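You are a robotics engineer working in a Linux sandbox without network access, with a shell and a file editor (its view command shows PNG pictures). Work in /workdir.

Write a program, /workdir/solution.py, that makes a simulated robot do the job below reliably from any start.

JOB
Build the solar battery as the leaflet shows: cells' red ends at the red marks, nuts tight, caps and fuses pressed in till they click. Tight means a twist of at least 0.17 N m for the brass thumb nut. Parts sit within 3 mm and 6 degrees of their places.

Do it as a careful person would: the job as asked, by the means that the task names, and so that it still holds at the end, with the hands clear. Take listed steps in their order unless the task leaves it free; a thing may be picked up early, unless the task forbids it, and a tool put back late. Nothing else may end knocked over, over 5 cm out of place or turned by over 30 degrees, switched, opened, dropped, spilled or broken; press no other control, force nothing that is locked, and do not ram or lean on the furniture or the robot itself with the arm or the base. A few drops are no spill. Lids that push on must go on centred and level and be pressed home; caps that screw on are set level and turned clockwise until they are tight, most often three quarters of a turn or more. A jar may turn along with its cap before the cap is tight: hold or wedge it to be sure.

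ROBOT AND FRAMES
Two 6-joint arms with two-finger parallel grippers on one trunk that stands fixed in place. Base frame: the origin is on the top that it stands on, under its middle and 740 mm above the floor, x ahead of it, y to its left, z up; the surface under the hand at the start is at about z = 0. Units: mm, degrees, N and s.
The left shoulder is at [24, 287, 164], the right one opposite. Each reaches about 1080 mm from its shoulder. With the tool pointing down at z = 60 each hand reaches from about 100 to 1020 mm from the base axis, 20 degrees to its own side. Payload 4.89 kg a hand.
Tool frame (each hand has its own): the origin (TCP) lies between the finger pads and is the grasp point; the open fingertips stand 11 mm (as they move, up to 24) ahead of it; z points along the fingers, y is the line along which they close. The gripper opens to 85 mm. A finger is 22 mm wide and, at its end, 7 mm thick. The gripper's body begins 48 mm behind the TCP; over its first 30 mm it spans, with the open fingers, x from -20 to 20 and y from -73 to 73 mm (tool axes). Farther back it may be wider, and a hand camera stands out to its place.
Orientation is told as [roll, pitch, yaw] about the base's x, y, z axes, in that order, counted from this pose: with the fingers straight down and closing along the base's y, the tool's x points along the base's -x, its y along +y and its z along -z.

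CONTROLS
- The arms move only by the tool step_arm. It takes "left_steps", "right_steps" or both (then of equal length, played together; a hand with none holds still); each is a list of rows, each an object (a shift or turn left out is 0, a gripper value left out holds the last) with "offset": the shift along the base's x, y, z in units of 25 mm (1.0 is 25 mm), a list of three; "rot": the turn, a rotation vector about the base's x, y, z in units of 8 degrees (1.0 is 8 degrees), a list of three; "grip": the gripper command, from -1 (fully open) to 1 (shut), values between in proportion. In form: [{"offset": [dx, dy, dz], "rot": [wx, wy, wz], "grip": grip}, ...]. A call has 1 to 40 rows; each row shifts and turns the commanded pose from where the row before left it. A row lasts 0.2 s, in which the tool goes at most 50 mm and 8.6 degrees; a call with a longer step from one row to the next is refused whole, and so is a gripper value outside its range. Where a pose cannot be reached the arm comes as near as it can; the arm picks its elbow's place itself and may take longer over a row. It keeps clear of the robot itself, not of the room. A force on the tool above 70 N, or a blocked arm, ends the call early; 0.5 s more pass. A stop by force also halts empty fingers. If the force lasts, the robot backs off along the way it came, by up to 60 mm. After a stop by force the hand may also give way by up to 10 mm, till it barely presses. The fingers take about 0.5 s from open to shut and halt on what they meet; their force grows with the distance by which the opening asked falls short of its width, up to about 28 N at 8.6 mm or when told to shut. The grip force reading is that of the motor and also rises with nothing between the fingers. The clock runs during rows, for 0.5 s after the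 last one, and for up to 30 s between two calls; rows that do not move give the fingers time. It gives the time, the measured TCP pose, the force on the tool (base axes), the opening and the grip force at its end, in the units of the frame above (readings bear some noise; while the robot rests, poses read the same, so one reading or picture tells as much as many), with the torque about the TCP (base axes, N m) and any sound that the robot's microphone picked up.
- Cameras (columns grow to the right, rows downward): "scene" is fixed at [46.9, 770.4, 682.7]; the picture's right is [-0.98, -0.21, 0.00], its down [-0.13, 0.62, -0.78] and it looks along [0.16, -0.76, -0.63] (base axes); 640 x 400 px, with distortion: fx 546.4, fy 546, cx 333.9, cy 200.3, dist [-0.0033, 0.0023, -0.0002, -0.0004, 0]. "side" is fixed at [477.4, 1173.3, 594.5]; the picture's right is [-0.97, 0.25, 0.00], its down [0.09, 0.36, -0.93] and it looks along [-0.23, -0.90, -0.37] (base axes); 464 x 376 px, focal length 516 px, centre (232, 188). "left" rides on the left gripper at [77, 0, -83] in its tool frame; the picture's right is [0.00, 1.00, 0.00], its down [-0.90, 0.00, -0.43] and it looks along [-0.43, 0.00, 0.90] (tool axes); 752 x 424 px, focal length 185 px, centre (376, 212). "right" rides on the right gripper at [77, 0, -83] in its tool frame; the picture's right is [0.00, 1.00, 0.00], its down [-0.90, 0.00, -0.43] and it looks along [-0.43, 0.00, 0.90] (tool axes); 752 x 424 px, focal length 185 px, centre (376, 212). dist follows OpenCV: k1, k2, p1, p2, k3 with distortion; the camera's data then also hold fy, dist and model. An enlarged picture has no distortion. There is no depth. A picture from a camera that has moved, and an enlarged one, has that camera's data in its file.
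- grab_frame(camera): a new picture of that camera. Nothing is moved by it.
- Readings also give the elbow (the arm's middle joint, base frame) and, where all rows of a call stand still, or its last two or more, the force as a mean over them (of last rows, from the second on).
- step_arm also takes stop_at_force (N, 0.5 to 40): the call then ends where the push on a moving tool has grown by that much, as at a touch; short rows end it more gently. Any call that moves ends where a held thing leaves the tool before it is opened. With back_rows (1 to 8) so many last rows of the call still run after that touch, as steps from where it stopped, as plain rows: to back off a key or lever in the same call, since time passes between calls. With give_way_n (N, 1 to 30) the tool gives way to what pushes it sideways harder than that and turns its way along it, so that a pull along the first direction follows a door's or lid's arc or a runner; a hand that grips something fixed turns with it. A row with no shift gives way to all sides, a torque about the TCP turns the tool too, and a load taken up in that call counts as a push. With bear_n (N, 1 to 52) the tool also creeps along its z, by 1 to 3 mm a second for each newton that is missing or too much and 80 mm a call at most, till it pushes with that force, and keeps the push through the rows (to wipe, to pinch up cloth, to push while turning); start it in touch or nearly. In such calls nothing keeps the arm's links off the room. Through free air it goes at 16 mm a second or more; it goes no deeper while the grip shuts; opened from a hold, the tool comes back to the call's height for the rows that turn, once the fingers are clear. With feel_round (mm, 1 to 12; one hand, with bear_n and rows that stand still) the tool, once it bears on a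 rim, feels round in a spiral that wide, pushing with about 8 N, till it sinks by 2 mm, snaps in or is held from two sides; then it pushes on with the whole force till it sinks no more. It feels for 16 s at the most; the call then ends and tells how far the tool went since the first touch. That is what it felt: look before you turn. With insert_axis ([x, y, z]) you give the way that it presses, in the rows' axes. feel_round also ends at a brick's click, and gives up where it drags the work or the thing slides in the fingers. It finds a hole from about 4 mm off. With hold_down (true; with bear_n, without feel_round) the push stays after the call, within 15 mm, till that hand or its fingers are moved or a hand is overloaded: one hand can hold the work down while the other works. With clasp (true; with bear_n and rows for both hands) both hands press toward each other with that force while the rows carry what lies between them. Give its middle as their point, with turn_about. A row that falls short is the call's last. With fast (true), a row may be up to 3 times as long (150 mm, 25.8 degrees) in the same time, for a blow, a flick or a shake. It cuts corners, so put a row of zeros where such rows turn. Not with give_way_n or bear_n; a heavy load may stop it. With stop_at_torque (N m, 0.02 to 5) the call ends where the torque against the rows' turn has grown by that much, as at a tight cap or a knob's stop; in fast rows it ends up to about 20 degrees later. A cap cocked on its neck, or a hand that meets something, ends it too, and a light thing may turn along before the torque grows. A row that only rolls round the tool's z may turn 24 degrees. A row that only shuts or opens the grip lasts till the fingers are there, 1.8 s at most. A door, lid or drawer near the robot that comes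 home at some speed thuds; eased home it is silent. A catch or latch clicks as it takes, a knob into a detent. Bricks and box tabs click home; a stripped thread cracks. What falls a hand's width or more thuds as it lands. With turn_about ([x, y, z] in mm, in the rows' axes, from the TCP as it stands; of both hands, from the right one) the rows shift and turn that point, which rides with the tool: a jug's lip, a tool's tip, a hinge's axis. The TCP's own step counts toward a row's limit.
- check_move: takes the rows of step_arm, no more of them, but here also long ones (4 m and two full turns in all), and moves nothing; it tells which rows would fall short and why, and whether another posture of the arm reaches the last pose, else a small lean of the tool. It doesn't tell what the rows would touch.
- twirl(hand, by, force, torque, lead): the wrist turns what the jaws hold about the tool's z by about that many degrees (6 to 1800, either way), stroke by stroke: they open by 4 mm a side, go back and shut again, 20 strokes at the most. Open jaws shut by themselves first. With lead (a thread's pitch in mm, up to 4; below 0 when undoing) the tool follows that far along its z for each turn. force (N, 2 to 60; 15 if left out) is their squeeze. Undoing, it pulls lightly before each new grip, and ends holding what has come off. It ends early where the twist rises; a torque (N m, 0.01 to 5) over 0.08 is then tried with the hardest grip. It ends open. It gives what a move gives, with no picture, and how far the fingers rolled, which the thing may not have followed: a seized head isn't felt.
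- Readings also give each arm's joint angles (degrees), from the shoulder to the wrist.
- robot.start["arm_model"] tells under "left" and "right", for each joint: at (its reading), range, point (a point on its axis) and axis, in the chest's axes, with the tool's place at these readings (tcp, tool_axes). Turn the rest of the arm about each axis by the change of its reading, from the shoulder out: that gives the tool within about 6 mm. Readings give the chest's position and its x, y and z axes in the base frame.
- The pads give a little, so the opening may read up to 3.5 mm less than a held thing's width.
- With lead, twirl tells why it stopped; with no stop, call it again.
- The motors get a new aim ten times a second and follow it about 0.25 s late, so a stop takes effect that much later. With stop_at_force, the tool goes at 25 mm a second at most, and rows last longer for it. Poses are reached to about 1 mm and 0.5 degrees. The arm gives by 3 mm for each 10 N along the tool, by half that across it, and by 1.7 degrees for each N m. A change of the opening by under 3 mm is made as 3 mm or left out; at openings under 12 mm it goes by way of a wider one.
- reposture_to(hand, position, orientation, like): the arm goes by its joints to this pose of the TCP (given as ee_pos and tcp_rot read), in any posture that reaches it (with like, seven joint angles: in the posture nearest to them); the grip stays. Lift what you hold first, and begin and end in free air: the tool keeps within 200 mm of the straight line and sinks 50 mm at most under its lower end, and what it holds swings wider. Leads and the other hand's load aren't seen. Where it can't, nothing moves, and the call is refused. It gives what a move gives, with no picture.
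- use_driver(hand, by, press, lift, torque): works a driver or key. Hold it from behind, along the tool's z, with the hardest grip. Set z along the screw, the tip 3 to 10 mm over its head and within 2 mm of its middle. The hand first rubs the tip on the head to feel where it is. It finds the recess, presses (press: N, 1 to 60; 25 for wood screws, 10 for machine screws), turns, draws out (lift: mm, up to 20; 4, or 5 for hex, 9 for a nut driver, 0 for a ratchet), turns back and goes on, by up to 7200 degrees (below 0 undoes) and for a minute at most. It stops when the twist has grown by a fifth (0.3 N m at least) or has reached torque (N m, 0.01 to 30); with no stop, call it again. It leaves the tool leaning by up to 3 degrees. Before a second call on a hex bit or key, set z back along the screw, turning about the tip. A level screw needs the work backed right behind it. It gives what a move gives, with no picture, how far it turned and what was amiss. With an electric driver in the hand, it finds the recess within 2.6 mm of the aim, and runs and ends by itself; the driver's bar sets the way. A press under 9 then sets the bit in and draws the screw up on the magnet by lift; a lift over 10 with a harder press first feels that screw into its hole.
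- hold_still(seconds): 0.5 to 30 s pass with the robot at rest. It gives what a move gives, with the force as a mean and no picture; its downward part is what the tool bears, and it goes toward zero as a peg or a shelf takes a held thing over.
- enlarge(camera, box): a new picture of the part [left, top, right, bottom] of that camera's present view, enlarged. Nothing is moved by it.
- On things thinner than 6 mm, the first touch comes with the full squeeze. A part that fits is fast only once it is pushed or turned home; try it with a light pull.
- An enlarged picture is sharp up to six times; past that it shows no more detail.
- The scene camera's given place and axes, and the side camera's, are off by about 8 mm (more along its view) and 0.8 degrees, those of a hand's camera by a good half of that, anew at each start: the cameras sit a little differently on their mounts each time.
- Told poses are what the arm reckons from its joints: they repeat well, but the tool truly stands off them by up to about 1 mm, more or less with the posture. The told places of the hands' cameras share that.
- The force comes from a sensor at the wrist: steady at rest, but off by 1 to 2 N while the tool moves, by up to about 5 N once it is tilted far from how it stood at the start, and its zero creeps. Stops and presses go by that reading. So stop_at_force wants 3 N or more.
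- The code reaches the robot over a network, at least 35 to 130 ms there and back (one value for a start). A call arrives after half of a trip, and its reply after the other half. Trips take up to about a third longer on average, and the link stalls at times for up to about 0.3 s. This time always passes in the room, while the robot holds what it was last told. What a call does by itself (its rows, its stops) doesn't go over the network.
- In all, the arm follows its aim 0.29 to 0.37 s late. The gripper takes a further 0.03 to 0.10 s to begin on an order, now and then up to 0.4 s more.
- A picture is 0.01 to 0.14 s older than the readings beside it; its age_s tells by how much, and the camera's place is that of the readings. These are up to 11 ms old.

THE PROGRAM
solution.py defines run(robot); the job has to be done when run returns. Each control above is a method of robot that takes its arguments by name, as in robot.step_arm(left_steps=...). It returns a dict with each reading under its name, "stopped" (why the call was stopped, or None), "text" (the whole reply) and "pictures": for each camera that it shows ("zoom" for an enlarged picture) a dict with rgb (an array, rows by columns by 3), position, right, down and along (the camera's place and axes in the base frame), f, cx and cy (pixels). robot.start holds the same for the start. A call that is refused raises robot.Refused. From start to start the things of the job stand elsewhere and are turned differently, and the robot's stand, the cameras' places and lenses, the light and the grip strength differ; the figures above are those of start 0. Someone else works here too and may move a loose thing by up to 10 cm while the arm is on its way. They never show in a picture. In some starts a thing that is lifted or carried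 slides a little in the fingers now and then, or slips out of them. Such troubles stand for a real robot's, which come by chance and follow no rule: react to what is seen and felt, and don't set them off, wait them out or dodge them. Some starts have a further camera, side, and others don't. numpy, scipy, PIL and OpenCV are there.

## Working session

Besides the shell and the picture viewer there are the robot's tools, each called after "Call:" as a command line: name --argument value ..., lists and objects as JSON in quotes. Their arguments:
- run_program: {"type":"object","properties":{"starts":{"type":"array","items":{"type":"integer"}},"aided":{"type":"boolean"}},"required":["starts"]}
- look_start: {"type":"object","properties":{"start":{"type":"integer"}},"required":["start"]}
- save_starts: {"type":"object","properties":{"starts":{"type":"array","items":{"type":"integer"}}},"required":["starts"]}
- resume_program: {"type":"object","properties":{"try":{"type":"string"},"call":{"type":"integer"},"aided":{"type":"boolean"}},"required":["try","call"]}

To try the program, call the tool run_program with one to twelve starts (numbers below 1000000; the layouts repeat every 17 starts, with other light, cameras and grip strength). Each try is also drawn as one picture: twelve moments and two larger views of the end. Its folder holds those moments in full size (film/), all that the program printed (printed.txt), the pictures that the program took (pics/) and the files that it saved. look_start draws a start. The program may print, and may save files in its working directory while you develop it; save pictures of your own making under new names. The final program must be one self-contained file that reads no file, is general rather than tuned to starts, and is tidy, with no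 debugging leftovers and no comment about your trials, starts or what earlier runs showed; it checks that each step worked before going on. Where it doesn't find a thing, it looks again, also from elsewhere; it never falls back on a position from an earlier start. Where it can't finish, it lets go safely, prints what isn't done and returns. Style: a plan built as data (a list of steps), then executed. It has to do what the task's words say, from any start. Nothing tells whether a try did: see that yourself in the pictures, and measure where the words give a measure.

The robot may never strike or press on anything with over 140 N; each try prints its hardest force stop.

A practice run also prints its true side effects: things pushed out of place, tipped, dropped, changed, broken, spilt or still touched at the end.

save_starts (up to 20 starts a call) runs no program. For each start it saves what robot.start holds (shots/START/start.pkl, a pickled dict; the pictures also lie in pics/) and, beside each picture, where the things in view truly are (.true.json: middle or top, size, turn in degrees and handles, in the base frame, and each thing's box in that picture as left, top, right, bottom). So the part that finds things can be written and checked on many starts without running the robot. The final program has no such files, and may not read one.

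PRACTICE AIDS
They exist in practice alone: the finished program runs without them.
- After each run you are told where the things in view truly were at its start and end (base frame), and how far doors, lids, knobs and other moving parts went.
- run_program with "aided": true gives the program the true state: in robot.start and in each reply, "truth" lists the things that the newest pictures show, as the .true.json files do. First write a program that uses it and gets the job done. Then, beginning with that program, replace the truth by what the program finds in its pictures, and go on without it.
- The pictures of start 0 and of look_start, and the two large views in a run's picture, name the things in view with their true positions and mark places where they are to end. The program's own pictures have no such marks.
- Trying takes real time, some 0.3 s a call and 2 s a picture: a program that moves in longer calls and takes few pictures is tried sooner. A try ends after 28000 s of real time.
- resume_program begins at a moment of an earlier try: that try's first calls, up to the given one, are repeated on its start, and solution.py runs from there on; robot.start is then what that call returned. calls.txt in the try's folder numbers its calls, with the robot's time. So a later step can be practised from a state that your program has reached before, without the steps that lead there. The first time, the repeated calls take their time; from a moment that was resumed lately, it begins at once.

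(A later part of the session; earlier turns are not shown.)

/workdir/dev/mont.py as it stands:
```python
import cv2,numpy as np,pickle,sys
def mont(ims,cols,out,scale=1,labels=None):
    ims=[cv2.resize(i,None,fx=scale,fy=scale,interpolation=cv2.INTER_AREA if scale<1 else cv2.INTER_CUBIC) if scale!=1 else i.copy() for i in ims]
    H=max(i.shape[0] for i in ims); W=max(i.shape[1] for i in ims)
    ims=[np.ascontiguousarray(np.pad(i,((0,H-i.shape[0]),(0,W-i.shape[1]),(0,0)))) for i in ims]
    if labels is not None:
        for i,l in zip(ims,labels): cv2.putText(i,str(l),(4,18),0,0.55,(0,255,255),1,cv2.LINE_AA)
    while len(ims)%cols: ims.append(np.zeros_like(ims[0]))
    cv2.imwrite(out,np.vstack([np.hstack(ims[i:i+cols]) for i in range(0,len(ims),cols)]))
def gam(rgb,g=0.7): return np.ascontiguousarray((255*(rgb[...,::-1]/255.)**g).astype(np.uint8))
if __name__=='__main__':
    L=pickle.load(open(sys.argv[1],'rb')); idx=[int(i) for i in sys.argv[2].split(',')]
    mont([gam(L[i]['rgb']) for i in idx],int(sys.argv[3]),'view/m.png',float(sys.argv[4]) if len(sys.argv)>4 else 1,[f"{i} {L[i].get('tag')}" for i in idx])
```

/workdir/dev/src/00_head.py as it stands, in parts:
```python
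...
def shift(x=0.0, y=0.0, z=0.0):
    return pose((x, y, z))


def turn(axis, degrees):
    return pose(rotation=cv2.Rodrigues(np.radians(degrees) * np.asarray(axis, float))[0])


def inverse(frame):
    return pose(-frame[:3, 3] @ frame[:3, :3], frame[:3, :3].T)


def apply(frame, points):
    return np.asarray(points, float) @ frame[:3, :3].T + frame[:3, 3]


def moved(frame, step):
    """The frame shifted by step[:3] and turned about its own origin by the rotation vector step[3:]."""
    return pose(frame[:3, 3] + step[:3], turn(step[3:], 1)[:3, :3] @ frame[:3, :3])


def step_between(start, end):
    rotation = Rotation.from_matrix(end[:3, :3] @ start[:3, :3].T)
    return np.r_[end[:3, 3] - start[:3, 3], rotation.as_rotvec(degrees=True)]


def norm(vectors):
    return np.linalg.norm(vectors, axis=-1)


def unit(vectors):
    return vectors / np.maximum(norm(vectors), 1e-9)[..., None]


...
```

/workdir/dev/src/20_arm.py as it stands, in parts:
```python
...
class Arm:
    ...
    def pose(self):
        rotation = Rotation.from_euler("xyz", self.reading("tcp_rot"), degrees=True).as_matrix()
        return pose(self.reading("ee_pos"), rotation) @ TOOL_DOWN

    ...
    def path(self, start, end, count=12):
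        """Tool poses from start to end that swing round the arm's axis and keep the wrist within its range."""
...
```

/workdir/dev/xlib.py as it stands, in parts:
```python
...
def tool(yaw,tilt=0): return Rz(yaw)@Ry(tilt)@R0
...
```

```bash
cd /workdir
cat > dev/src/10_parts.py <<'E'
# ---------------------------------------------------------------- the parts

@dataclass
class Solid:
    """A box, or an upright cylinder, of one colour."""
    colour: str
    centre: np.ndarray
    half: np.ndarray
    round: bool = False

    @property
    def corners(self):
        if self.round:
            spin = np.radians(np.arange(0, 360, 30))
            outline = np.c_[np.cos(spin), np.sin(spin)]
        else:
            outline = np.array([(1, 1), (1, -1), (-1, -1), (-1, 1)])
        return self.centre + self.half * np.array([(x, y, z) for x, y in outline for z in (-1, 1)])


def box(colour, size, x=0, y=0, bottom=0):
    return Solid(colour, np.array([x, y, bottom + size[2] / 2]), np.array(size) / 2)


def disc(colour, diameter, height, x=0, y=0, bottom=0):
    return Solid(colour, np.array([x, y, bottom + height / 2]), np.array([diameter, diameter, height]) / 2, True)


@dataclass
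class Pinch:
    """Two opposite faces by which a part can be held: those of this box across this axis of the part."""
    faces: Solid
    axis: int


@dataclass(eq=False)
class Part:
    """A kind of part, upright in its own frame.

    spots: the solids whose colour gives it away in a picture.
    symmetry: how many turns about z leave it looking the same.
    rests: the part's axes that may point up when it lies loose, those nearer to upright first.
    """
    name: str
    solids: list
    spots: tuple = (0,)
    symmetry: int = 1
    rests: tuple = (Z,)
    pinches: tuple = ()

    def __post_init__(self):
        self.corners = np.vstack([solid.corners for solid in self.solids])
        self.centre = (self.corners.min(0) + self.corners.max(0)) / 2
        self.radius = norm(self.corners - self.centre).max()


@dataclass(eq=False)
class Thing:
    part: Part
    pose: np.ndarray

    @property
    def centre(self):
        return apply(self.pose, self.part.centre)

    @property
    def corners(self):
        return apply(self.pose, self.part.corners)


PAINT = 0.1
ROUND = 24


def end_block(colour, sign):
    x = 109 * sign
    return [box(colour, (42, 116, 12), x, 0, 72), box("grey", (46, 124, 36), 111 * sign, 0, 36),
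            disc("brass", 18, 4, 104 * sign, 33 * sign, 84), disc("brass", 6, 13.5, 104 * sign, 33 * sign, 88),
            disc("any", 5.5, 11.5, 104 * sign, 0, 84), box("black", (23, 3.7, PAINT), x, -36 * sign, 84)]


def terminal(colour, sign):
    return [box(colour, (31, 32.5, PAINT), 0, 32.2 * sign, 76), disc("steel", 18, 3, 0, 33 * sign, 76),
            disc("any", 6, 11.5, 0, 33 * sign, 79)]


def busbar(colour):
    sleeve = box(colour, (24, 19, 10))
    holes = [disc("any", 7.2, PAINT, x, 0, 2.3) for x in (-26, 26)]
    return Part(f"{colour} busbar", [sleeve, box("copper", (70, 18, 2.3))] + holes, (0, 1), 2, (Z, Y, -Z),
                (Pinch(sleeve, 1), Pinch(sleeve, 2), Pinch(box(colour, (24, 19, 7), bottom=3), 0)))


def cap(colour):
    body = disc(colour, 20, 17.5)
    return Part(f"{colour} cap", [body, disc(colour, 13, 2, bottom=17.5)], (0,), ROUND, (Z, Y, -Z), (Pinch(body, 0),))


def fuse(colour):
    body = box(colour, (28, 9, 22))
    return Part(f"{colour} fuse", [body, box("steel", (22, 3, 11.5), bottom=-11.5)], (0,), 2, (Z, Y, X, -Z),
                (Pinch(body, 1), Pinch(body, 0)))


BASE = Part("base", end_block("red", -1) + end_block("black", 1) + [box("grey", (268, 124, 36))]
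            + [box("any", (35.2, 101.2, PAINT), x, 0, 36) for x in (-52, 0, 52)]
            + [box("red", (34, 11.4, PAINT), x, y, 36) for x, y in ((-52, -56.3), (0, 56.3), (52, -56.3))])
CELL_CASE = box("blue", (34, 100, 76))
CELL = Part("cell", [CELL_CASE] + terminal("red", -1) + terminal("black", 1), (1, 0), 1, (Z, Y, -Y, X, -X),
            (Pinch(box("blue", (34, 60, 40), bottom=36), 0), Pinch(box("blue", (34, 30, 76)), 2)))
BAR = Part("clamp bar", [box("white", (226, 18, 10))] + [disc("any", 6.6, PAINT, x, 0, 10) for x in (-104, 104)],
           (0,), 2, (Z, Y), (Pinch(box("white", (30, 18, 10)), 1), Pinch(box("white", (30, 18, 10)), 2)))
NUT_HEAD = disc("brass", 24, 10, bottom=8)
NUT = Part("thumb nut", [NUT_HEAD, disc("brass", 13, 8), disc("any", 6.4, PAINT, bottom=18)], (0,), ROUND, (Z, Y, -Z),
           (Pinch(NUT_HEAD, 0),))
GUARD_HANDLE = box("black", (60, 16, 19), bottom=50)
GUARD = Part("guard", [GUARD_HANDLE, box("clear", (268, 124, 50))], (0,), 2, (Z,), (Pinch(GUARD_HANDLE, 1),))
RED_BUSBAR, ORANGE_BUSBAR, BLACK_BUSBAR = busbar("red"), busbar("orange"), busbar("black")
RED_CAP, BLACK_CAP = cap("red"), cap("black")
GREEN_FUSE, YELLOW_FUSE = fuse("green"), fuse("yellow")


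def fingertip(opening):
    """How far ahead of the TCP the fingertips stand."""
    return np.sqrt(57.5 ** 2 - (opening / 2 - 5.6) ** 2) - 33


def gripper(opening):
    tip, gap = fingertip(opening), opening / 2
    solids = [box("any", (40, 126 + opening / 4, 36), 0, 0, -84), disc("any", 80, 70, 0, 0, -150),
              box("any", (26, 34, 46), -44, 0, -124)]
    for sign in (-1, 1):
        solids += [box("any", (22, 7, 37), 0, sign * (gap + 3.5), tip - 37),
                   box("any", (15, 6, 30.5), 0, sign * (gap + 10), tip - 37),
                   box("any", (28, 14, 15), 0, sign * (gap + 14), tip - 37),
                   box("any", (40, 33, 24), 0, sign * (gap + 15.5), tip - 57),
                   box("any", (40, 30, 20), 0, sign * (39 + opening / 4), -54)]
    return Part("gripper", solids)

E
cat > dev/src/30_vision.py <<'E'
# ---------------------------------------------------------------- seeing

# colour: ranges of hue, saturation and brightness, the last as the logarithm of its ratio to the table's
COLOURS = {
    "any": ((-999, 999), (-9, 9), (-9, 9)),
    "clear": ((-999, 999), (-9, 9), (-9, 9)),
    "steel": ((-999, 999), (-9, 9), (-9, 9)),
    "grey": ((-999, 999), (-9, 9), (-9, 9)),
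    "white": ((-999, 999), (-9, 9), (-9, 9)),
    "black": ((-999, 999), (-9, 9), (-9, 9)),
    "red": ((-999, 999), (-9, 9), (-9, 9)),
    "orange": ((-999, 999), (-9, 9), (-9, 9)),
    "copper": ((-999, 999), (-9, 9), (-9, 9)),
    "brass": ((-999, 999), (-9, 9), (-9, 9)),
    "yellow": ((-999, 999), (-9, 9), (-9, 9)),
    "green": ((-999, 999), (-9, 9), (-9, 9)),
    "blue": ((-999, 999), (-9, 9), (-9, 9)),
}
COLOUR_NUMBER = {name: number for number, name in enumerate(COLOURS)}
COLOUR_RANGES = np.array(list(COLOURS.values()), np.float32)
NOTHING = -1


def camera_frame(picture):
    return pose(picture["position"], np.array([picture["right"], picture["down"], picture["along"]]).T)


def cast(solids, origins, rays):
    """For rays in the solids' frame: how far each goes to the first solid, and that solid's number."""
    rays = np.where(abs(rays) < 1e-6, 1e-6, rays).astype(np.float32)
    (dx, dy, dz), (ox, oy, oz) = np.moveaxis(rays, -1, 0), np.moveaxis(origins.astype(np.float32), -1, 0)
    per_x, per_y, per_z, per_flat = 1 / dx, 1 / dy, 1 / dz, 1 / (dx * dx + dy * dy)
    distance, number = np.full(dx.shape, np.inf, np.float32), np.full(dx.shape, NOTHING)
    for index, solid in enumerate(solids):
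        (cx, cy, cz), (hx, hy, hz) = solid.centre.tolist(), solid.half.tolist()
        x, y, z = cx - ox, cy - oy, cz - oz
        if solid.round:
            middle = (x * dx + y * dy) * per_flat
            inside = (hx * hx - (x * dy - y * dx) ** 2 * per_flat) * per_flat
            chord = np.copysign(np.sqrt(abs(inside)), inside)
            near, far = middle - chord, middle + chord
        else:
            at_x, at_y, span_x, span_y = x * per_x, y * per_y, hx * abs(per_x), hy * abs(per_y)
            near, far = np.maximum(at_x - span_x, at_y - span_y), np.minimum(at_x + span_x, at_y + span_y)
        at_z, span_z = z * per_z, hz * abs(per_z)
        near, far = np.maximum(near, at_z - span_z), np.minimum(far, at_z + span_z)
        hit = (near < far) & (near > 0) & (near < distance)
        distance[hit], number[hit] = near[hit], index
    return distance, number


def first_hits(things, eye, rays):
    """For rays from the eye: the distance, the thing's number, the solid's number and the colour of what they meet."""
    distance = np.full(len(rays), np.inf)
    owner, solid, colour = np.full((3, len(rays)), NOTHING)
    for index, thing in enumerate(things):
        offset = thing.centre - eye
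        near = np.flatnonzero(offset @ offset - (rays @ offset) ** 2 < thing.part.radius ** 2)
        if len(near):
            reach, number = cast(thing.part.solids, apply(inverse(thing.pose), eye), rays[near] @ thing.pose[:3, :3])
            hit = reach < distance[near]
            near, number = near[hit], number[hit]
            distance[near], owner[near], solid[near] = reach[hit], index, number
            colour[near] = np.array([COLOUR_NUMBER[each.colour] for each in thing.part.solids])[number]
    return distance, owner, solid, colour


def solid_edges(solid, eye, spacing):
    """Points and directions along a solid's edges and, for a cylinder, along its outline as seen from the eye."""
    def stations(half):
        count = int(np.clip(2 * half / spacing, 2, 14))
        return (np.arange(count) + 0.5) * 2 / count - 1

    levels = (1,) if solid.half[2] < PAINT else (1, -1)
    if solid.round:
        spin = np.linspace(0, 2 * np.pi, int(np.clip(2 * np.pi * solid.half[0] / spacing, 8, 24)), endpoint=False)
        edges = [(np.c_[np.cos(spin), np.sin(spin), 0 * spin + z], np.c_[-np.sin(spin), np.cos(spin), 0 * spin])
                 for z in levels]
        away = (eye - solid.centre)[:2]
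        bearing, graze = np.arctan2(away[1], away[0]), np.arccos(min(1, solid.half[0] / norm(away)))
        lines = [(2, (np.cos(bearing + side), np.sin(bearing + side), 0)) for side in (-graze, graze)]
    else:
        edges = []
        lines = [(axis, side * (Y, X)[axis] + z * Z) for axis in (0, 1) for side in (-1, 1) for z in levels]
        lines += [(2, (x, y, 0)) for x in (-1, 1) for y in (-1, 1)]
    for axis, middle in lines:
        if solid.half[axis] > 1.5:
            along, direction = stations(solid.half[axis]), np.eye(3)[axis]
            edges.append((middle + np.outer(along, direction), np.tile(direction, (len(along), 1))))
    return solid.centre + solid.half * np.vstack([each[0] for each in edges]), np.vstack([each[1] for each in edges])


class View:
    """A picture of a hand's camera, with the pose that the hand had."""

    def __init__(self, arm, picture):
        self.arm, self.tool, self.rgb = arm, arm.pose, picture["rgb"]
        self.focal, self.middle = picture["f"], np.array([picture["cx"], picture["cy"]]) - 0.5
        self.size = np.array(self.rgb.shape[1::-1])
        self.hand = Thing(gripper(arm.width), self.tool)

    @property
    def frame(self):
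        return self.tool @ self.arm.mount

    @property
    def eye(self):
        return self.frame[:3, 3]

    def project(self, points):
        local = apply(inverse(self.frame), points)
        return self.middle + self.focal * local[..., :2] / np.maximum(local[..., 2:], 1e-3)

    def rays(self, pixels):
        flat = (pixels - self.middle) / self.focal
        return unit(np.concatenate([flat, np.ones_like(flat[..., :1])], -1)) @ self.frame[:3, :3].T

    def on_level(self, pixels, height):
        rays = self.rays(pixels)
        return self.eye + rays * (height - self.eye[2]) / np.minimum(rays[..., 2:], -0.05)

    def scale(self, points):
        """Pixels to the millimetre at the points."""
        return self.focal / np.maximum(apply(inverse(self.frame), points)[..., 2], 1)

    def contains(self, pixels, margin=0):
        return ((pixels >= margin) & (pixels <= self.size - 1 - margin)).all(-1)

    def sample(self, pixels):
        """The colours at a two-dimensional array of pixels."""
        return cv2.remap(self.rgb, pixels.astype(np.float32), None, cv2.INTER_LINEAR,
                         borderMode=cv2.BORDER_REPLICATE).astype(np.float32)

    def tones(self, rgb):
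        """Hue, saturation and brightness of colours, with the camera's cast and gain taken out."""
        red, green, blue = np.moveaxis(np.log((rgb + 6) / (self.arm.table_colour + 6)), -1, 0)
        a, b = red - (green + blue) / 2, 0.866 * (green - blue)
        return np.stack([np.degrees(np.arctan2(b, a)), np.hypot(a, b), np.maximum(np.maximum(red, green), blue)], -1)


def likeness(tones, colour):
    """From 0 to 1: how well the tones suit the colour (a number, or an array of numbers)."""
    low, high = np.moveaxis(COLOUR_RANGES[colour], -1, 0)
    hue = (tones[..., 0] - (low[..., 0] + high[..., 0]) / 2 + 180) % 360 - 180
    outside = np.maximum(low - tones, tones - high)
    outside[..., 0] = abs(hue) - (high[..., 0] - low[..., 0]) / 2
    return np.clip(0.5 - outside / np.float32([8, 0.12, 0.2]), 0, 1).prod(-1)


class Outline:
    """The edges that a view should show of a group of things, kept in the frame of the group's first thing."""

    def __init__(self, view, group, others):
        self.view = view
        eye, scene = view.eye, group + others + [view.hand]
        points, directions, owners = [], [], []
        for index, thing in enumerate(group):
            local_eye, spacing = apply(inverse(thing.pose), eye), np.clip(max(each.part.radius for each in group) / 12, 2.2, 8)
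            for number, solid in enumerate(thing.part.solids):
                on, along = solid_edges(solid, local_eye, spacing)
                points.append(apply(thing.pose, on))
                directions.append(along @ thing.pose[:3, :3].T)
                owners.append(np.tile([index, number], (len(on), 1)))
        points, directions, owners = np.vstack(points), np.vstack(directions), np.vstack(owners)
        keep = view.contains(view.project(points), 3) & (norm(np.cross(directions, unit(points - eye))) > 0.25)
        points, directions, owners = points[keep], directions[keep], owners[keep]
        across = unit(np.cross(directions, points - eye))
        sides = np.array([unit(points + side * across - eye) for side in (-0.5, 0.5)])
        depth, owner, solid, colour = (each.reshape(2, -1) for each in first_hits(scene, eye, sides.reshape(-1, 3)))
        depth = depth - norm(points - eye)
        own = (owner == owners[:, 0]) & (solid == owners[:, 1]) & (abs(depth) < 3)
        step = (depth > 3).any(0) | (colour[0] != colour[1])
        crease = own.all(0) & (abs(depth.sum(0)) > 0.4)
        keep = own.any(0) & (depth > -3).all(0) & (step | crease) & (owner < len(scene) - 1).all(0)
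        back = inverse(group[0].pose)
        self.points, self.directions = apply(back, points[keep]), directions[keep] @ back[:3, :3].T
        self.colours, self.owners = colour[:, keep], owners[keep]
        self.weights = np.where(step[keep] & (self.colours[0] != self.colours[1]), 1, 0.4)

    def measure(self, frame, reach):
        """Looks up to reach mm to either side of each edge for the picture's edge."""
        view = self.view
        points, directions = apply(frame, self.points), self.directions @ frame[:3, :3].T
        pixels = view.project(points)
        along = unit(view.project(points + 0.5 * directions) - pixels)
        across = along[:, ::-1] * [1, -1]
        across *= np.sign(np.sum(across * (view.project(points + np.cross(directions, unit(points - view.eye))) - pixels), 1))[:, None]
        span = max(reach * np.median(view.scale(points)), 2.0)
        pitch = max(0.5, span / 12)
        lag = max(1, round(1.5 / pitch))
        count = int(span / pitch) + 1
        offsets = np.arange(-count - 2 * lag, count + 2 * lag + 1) * pitch
        line = pixels[:, None] + offsets[:, None] * across[:, None]
        rgb = sum(view.sample(line + side * along[:, None]) for side in (-2.4, -1.2, 0, 1.2, 2.4)) / 5
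        level = np.log(rgb + 25)
        contrast = norm(level[:, 3 * lag:-lag] - level[:, lag:-3 * lag])
        tones = view.tones(rgb)
        fits = []
        for side, part in enumerate((tones[:, :-4 * lag], tones[:, 4 * lag:])):
            mine, other = self.colours[side], self.colours[1 - side]
            foreign = (mine == NOTHING) & (other > COLOUR_NUMBER["grey"])
            fit = likeness(part, np.where(foreign, other, np.maximum(mine, 0))[:, None])
            fits.append(np.where(foreign[:, None], 1 - 0.7 * fit, fit))
        offsets = offsets[2 * lag:-2 * lag]
        merit = np.sqrt(contrast) * (0.25 + fits[0] * fits[1]) * np.exp(-0.5 * (offsets / span) ** 2)
        peak = (contrast[:, 1:-1] >= contrast[:, :-2]) & (contrast[:, 1:-1] > contrast[:, 2:])
        best, row = (merit[:, 1:-1] * peak).argmax(1) + 1, np.arange(len(points))
        before, top, after = (contrast[row, best + each] for each in (-1, 0, 1))
        offset = offsets[best] + pitch * np.clip(0.5 * (before - after) / np.minimum(before + after - 2 * top, -1e-6), -1, 1)
        self.found = pixels + offset[:, None] * across
        self.strength = np.clip((top - 0.04) / 0.08, 0, 1) * peak[row, best - 1] * view.contains(self.found, 2)
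        self.agreement = (fits[0] * fits[1])[row, best]

    def misses(self, frame):
        """How far each edge lies from the plane through the eye and its picture; also the points and planes."""
        points, directions = apply(frame, self.points), self.directions @ frame[:3, :3].T
        planes = unit(np.cross(directions, self.view.rays(self.found)))
        return np.sum(planes * (points - self.view.eye), 1), points, planes

    def equations(self, frame, tolerance):
        """Weighted rows of the least squares for a step of the group and a step of the camera on the tool."""
        misses, points, planes = self.misses(frame)
        weights = self.weights * self.strength * (0.3 + 0.7 * self.agreement) / (1 + (misses / tolerance) ** 2)
        noise = np.hypot(0.2, 0.4 / np.median(self.view.scale(points)))
        weights = np.sqrt(weights * min(1, 60 / len(points))) / noise
        back, degree = self.view.tool[:3, :3], np.radians(1)
        rows = np.c_[planes, degree * np.cross(points - frame[:3, 3], planes), -planes @ back,
                     degree * np.cross(planes, points - self.view.eye) @ back]
        return rows * weights[:, None], -misses * weights

    def support(self, frame):
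        """The weight of the edges that the picture bears out, and that of all edges."""
        misses, points, _ = self.misses(frame)
        near = np.exp(-0.5 * (misses / np.hypot(0.6, 0.8 / self.view.scale(points))) ** 2)
        return np.array([np.sum(self.weights * self.strength * near * (0.3 + 0.7 * self.agreement)), self.weights.sum()])


def outlines_of(group, views, others):
    outlines = [Outline(view, group, others) for view in views]
    return [outline for outline in outlines if len(outline.points) >= 12]


def fit(group, views, others, play, reaches=(3, 1.5, 1), axes=np.eye(3)):
    """Moves a rigid group of things onto the views' edges; returns the share of its edges that the views bear out.

    play: by how much the group may be off, as three shifts and three turns along the axes given.
    """
    lead = group[0]
    start, riders = lead.pose, [inverse(lead.pose) @ thing.pose for thing in group]
    stiffness = np.kron(np.eye(2), axes.T) / np.array(play)[:, None]
    for number, reach in enumerate(reaches):
        if number == 0 or reaches[number - 1] > 2:
            outlines = outlines_of(group, views, others)
        if not outlines:
            return 0.0
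        for outline in outlines:
            outline.measure(lead.pose, reach)
        for tolerance in (reach / 2, reach / 3, reach / 3):
            rows, wants = zip(*(outline.equations(lead.pose, tolerance) for outline in outlines))
            rows = np.vstack([each[:, :6] for each in rows] + [stiffness])
            wants = np.concatenate(wants + (stiffness @ step_between(lead.pose, start),))
            lead.pose = moved(lead.pose, np.linalg.solve(rows.T @ rows, rows.T @ wants))
        for thing, rider in zip(group[1:], riders[1:]):
            thing.pose = lead.pose @ rider
    borne, total = sum(outline.support(lead.pose) for outline in outlines)
    return borne / total

E
cat > dev/dv.py <<'E'
"""offline helpers: load logs as Views, overlays"""
import pickle,sys,glob,time,numpy as np,cv2
sys.path.insert(0,'/workdir/dev')
from mont import mont,gam
for f in sorted(glob.glob('/workdir/dev/src/*.py')): exec(compile(open(f).read(),f,'exec'))
class FakeArm: pass
def load(path):
    L=pickle.load(open(path,'rb')); arms={}; V=[]
    for z in L:
        h=z['hand']; r=z['read']; T=pose(r[h+'_ee_pos'],Rotation.from_euler('xyz',r[h+'_tcp_rot'],degrees=True).as_matrix())@TOOL_DOWN
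        if h not in arms: a=arms[h]=FakeArm(); a.name=h; a.mount=inverse(T)@camera_frame(z); a.table_colour=np.float32([90,95,90])
        a=arms[h]; a.pose=T; a.width=r[h+'_gripper_width']; v=View(a,z); v.tag=z.get('tag'); v.truth=z.get('truth') or []; V.append(v)
    return V,arms
def draw(v,things,k=1,crop=None,others=None,group=False):
    im=gam(v.rgb); pts=[]
    for t in ([things] if group else [[t] for t in things]):
        o=Outline(v,t,[x for x in (others or things) if x not in t])
        if len(o.points): pts+=[(u,w) for u,w in zip(v.project(apply(t[0].pose,o.points)),o.weights)]
    off=np.zeros(2)
    if crop is not None:
        c,r=crop; c=np.clip(v.project(c).astype(int),r,v.size-r); off=c-r; im=im[c[1]-r:c[1]+r,c[0]-r:c[0]+r]
    im=np.ascontiguousarray(cv2.resize(im,None,fx=k,fy=k,interpolation=cv2.INTER_CUBIC))
    for u,w in pts:
        u=(u-off+.5)*k-.5
        if abs(u).max()<3000: cv2.circle(im,(int(u[0]*16),int(u[1]*16)),14,(0,255,0) if w==1 else (255,255,0),-1,cv2.LINE_AA,4)
    return im
NAMES={'battery base':BASE,'blue battery cell':CELL,'red busbar':RED_BUSBAR,'orange busbar':ORANGE_BUSBAR,'black busbar':BLACK_BUSBAR,'white clamp bar':BAR,'clear terminal guard':GUARD,'brass thumb nut':NUT,'red post cap':RED_CAP,'black post cap':BLACK_CAP,'green fuse':GREEN_FUSE,'yellow fuse':YELLOW_FUSE}
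def truth_things(items):
    d={(t['name'],tuple(np.round(np.array(t['centre'])/8))):t for t in items if t['name'] in NAMES}
    return [Thing(NAMES[t['name']],shift(*t['centre'])@turn(Z,t['yaw'])@shift(*-NAMES[t['name']].centre)) for t in d.values()]
E
cat > dev/t1.py <<'E'
from dv import *
V,arms=load('/workdir/runs/009_start5/log.pkl'); T=truth_things(sum([v.truth for v in V],[])); ims=[]
for i in (3,7):
    v=V[i]; TT=[Thing(t.part,t.pose.copy()) for t in T]
    for t in TT:
        t0=time.time(); p=t.centre; q=fit([t],[v],[x for x in TT if x is not t],(6,6,.5,.1,.1,5),(6,3,1.5,1))
        if q: print(i,t.part.name,round(q,2),(t.centre-p).round(1),round(time.time()-t0,3))
    ims.append(draw(v,TT,2))
mont(ims,1,'/workdir/view/m.png',0.9)
E
cd dev; python3 t1.py
```

```text
3 base 0.53 [-1.   3.1  0.2] 0.036
3 cell 0.3 [-0.8  1.3  0. ] 0.02
3 cell 0.22 [ 1.9 -1.2 -0. ] 0.021
3 cell 0.32 [ 0.9 -1.   0. ] 0.02
3 red busbar 0.29 [-2.7 -1.2  0. ] 0.015
3 orange busbar 0.23 [-0.4  1.7 -0. ] 0.016
3 orange busbar 0.18 [-3.2  1.2  0. ] 0.017
3 black busbar 0.21 [-0.6  3.6 -0. ] 0.016
3 thumb nut 0.25 [1.1 1.6 0. ] 0.011
7 base 0.76 [-0.3  4.6 -1.1] 0.039
7 orange busbar 0.58 [ 0.5  2.9 -0. ] 0.017
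7 clamp bar 0.22 [0.4 2.6 0.1] 0.013
7 guard 0.36 [-3.5  1.  -0.1] 0.015
7 thumb nut 0.2 [-1.7 -0.8  0. ] 0.011
```

View /workdir/view/m.png

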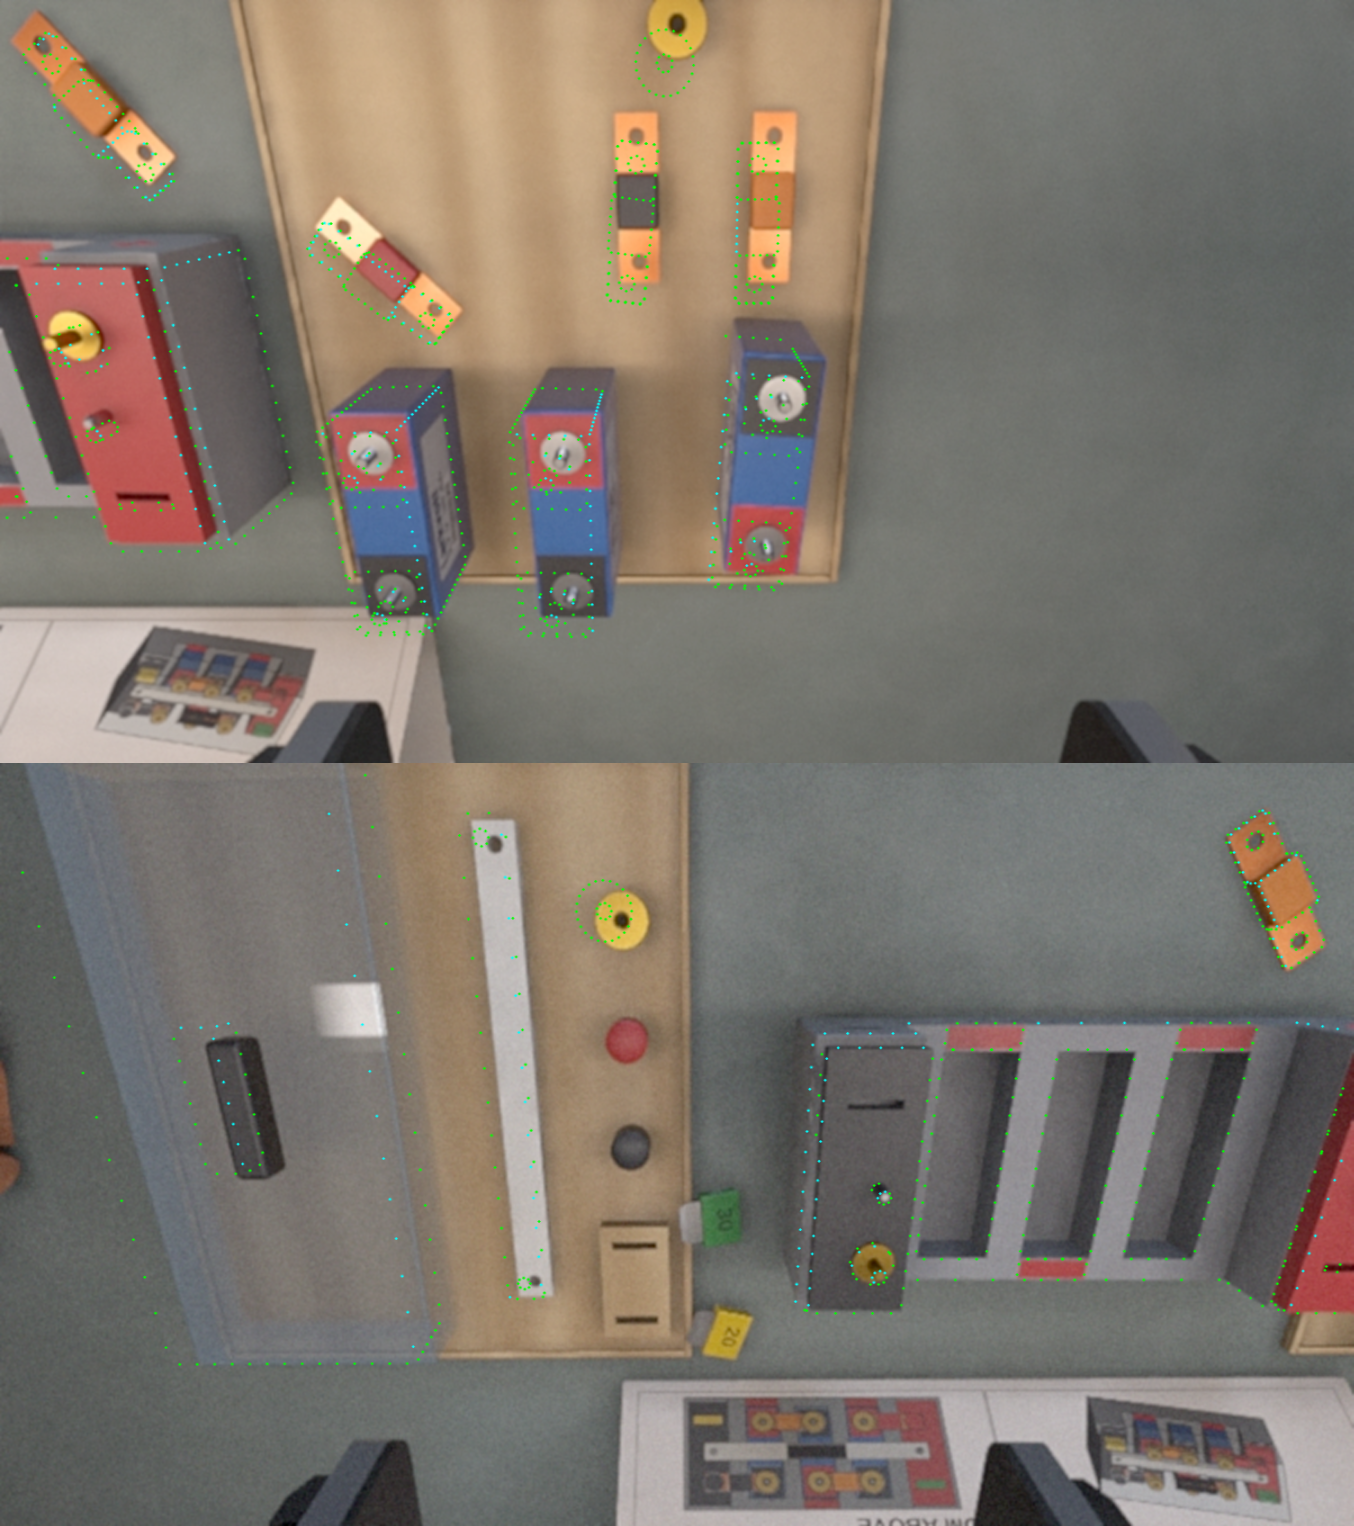

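```bash
cd /workdir/dev; cat >> src/30_vision.py <<'E'

def table_colour(pictures):
    """The most common colour in the pictures."""
    pixels = np.log(np.vstack([cv2.resize(rgb, (94, 53), interpolation=cv2.INTER_AREA).reshape(-1, 3) for rgb in pictures]) + 6.0)
    tones = np.c_[pixels[:, 0] - pixels[:, 1], pixels[:, 2] - pixels[:, 1], pixels[:, 1] / 8]
    seeds = tones[::len(tones) // 150]
    alike = norm(seeds[:, None] - tones[::5]) < 0.035
    return np.float32(np.exp(np.median(pixels[::5][alike[alike.sum(1).argmax()]], 0)) - 6)

E
sed -i 's/^    return V,arms/    for h,a in arms.items(): a.table_colour=table_colour([v.rgb for v in V if v.arm is a])\n    return V,arms/' dv.py
cat > t2.py <<'E'
from dv import *
V,arms=load('/workdir/runs/009_start5/log.pkl'); print({h:a.table_colour.round() for h,a in arms.items()})
P={3:{'redplate':(150,420),'redside':(185,420),'redsleeve':(387,270),'osleeve':(775,200),'osleeve2':(88,100),'bsleeve':(637,200),'cu1':(785,150),'cu2':(350,240),'cu3':(60,65),'nut':(660,30),'blue':(565,520),'blueside':(575,392),'cellblack':(550,570),'cellred':(535,480),'wood':(550,100),'wood2':(750,50),'woodsh':(660,480),'rim':(650,578),'table':(1000,300),'tablesh':(300,520),'leaf':(100,650),'greyside':(240,400),'finger':(330,740)},
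7:{'bar':(510,1000),'nut':(607,915),'redcap':(627,1040),'bcap':(630,1147),'green':(725,1195),'yellow':(715,1345),'holder':(635,1280),'handle':(228,1100),'handleside':(260,1110),'guard':(300,1150),'guardedge':(130,1000),'bplate':(860,1170),'grey':(1000,1150),'mark':(985,1038),'washer':(860,1265),'table':(900,900),'cloth':(3,1080)}}
for i,d in P.items():
    for k,(u,w) in d.items():
        u=u/1.8; w=(w-(763 if i==7 else 0))/1.8; rgb=V[i].rgb[int(w)-1:int(w)+2,int(u)-1:int(u)+2].mean((0,1)); print(k,rgb.round().astype(int),V[i].tones(rgb).round(2),end=' | ')
    print()
rgb=V[4].rgb[100:105,450:455].mean((0,1)); print('darknut',rgb,V[4].tones(rgb))
for s in (1,3,7): print({h:a.table_colour.round() for h,a in load(f'/workdir/runs/009_start{s}/log.pkl')[1].items()})
E
python3 t2.py
```

```text
{'left': array([84., 85., 79.], dtype=float32), 'right': array([76., 81., 79.], dtype=float32)}
redplate [167  62  57] [0.34 0.95 0.65] | redside [74 20 19] [-1.9   1.11 -0.12] | redsleeve [160  68  64] [-0.7   0.81  0.61] | osleeve [183  95  47] [28.86  1.06  0.74] | osleeve2 [198 104  50] [29.68  1.07  0.82] | bsleeve [69 62 59] [-7.76  0.1  -0.18] | cu1 [254 168  96] [31.93  0.76  1.06] | cu2 [255 225 168] [38.01  0.31  1.06] | cu3 [221 110  52] [28.45  1.13  0.92] | nut [209 150  46] [46.71  1.24  0.87] | blue [ 49  79 132] [-145.76    0.85    0.48] | blueside [68 57 64] [-60.08   0.17  -0.19] | cellblack [47 42 40] [-16.69   0.11  -0.53] | cellred [173  54  53] [-1.94  1.08  0.69] | wood [174 136  95] [31.35  0.46  0.7 ] | wood2 [157 118  80] [30.72  0.5   0.59] | woodsh [111  84  60] [28.73  0.45  0.27] | rim [150 118  84] [30.57  0.43  0.55] | table [78 79 74] [-1.4639e+02  1.0000e-02 -6.0000e-02] | tablesh [94 93 83] [31.94  0.05  0.11] | leaf [197 182 174] [-17.6    0.08   0.81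] | greyside [60 56 54] [-34.2    0.07  -0.31] | finger [61 62 68] [-121.73    0.15   -0.14] | 
bar [169 163 160] [-3.03  0.09  0.76] | nut [204 153  51] [45.92  1.2   0.94] | redcap [138  57  56] [-0.42  0.88  0.56] | bcap [65 63 63] [-15.93   0.08  -0.15] | green [38 77 43] [ 1.2526e+02  5.4000e-01 -5.0000e-02] | yellow [165 130  18] [52.32  1.87  0.73] | holder [141 109  75] [30.92  0.54  0.59] | handle [48 45 45] [-8.35  0.11 -0.42] | handleside [24 20 19] [ 8.34  0.2  -1.01] | guard [83 78 74] [11.33  0.14  0.09] | guardedge [77 79 84] [-9.613e+01  6.000e-02  5.000e-02] | bplate [60 56 57] [-17.     0.1   -0.22] | grey [35 36 38] [-9.713e+01  6.000e-02 -6.500e-01] | mark [137  64  65] [-1.83  0.76  0.56] | washer [101  75  22] [46.15  1.24  0.27] | table [80 85 83] [-22.51   0.     0.04] | cloth [86 51 34] [22.43  0.77  0.12] | 
darknut [80.6  56.72 14.36] [ 4.67130201e+01  1.25736969e+00 -3.85098548e-02]
{'left': array([88., 84., 72.], dtype=float32), 'right': array([72., 72., 64.], dtype=float32)}
{'left': array([79., 85., 81.], dtype=float32), 'right': array([90., 99., 94.], dtype=float32)}
{'left': array([76., 78., 73.], dtype=float32), 'right': array([66., 70., 67.], dtype=float32)}
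```

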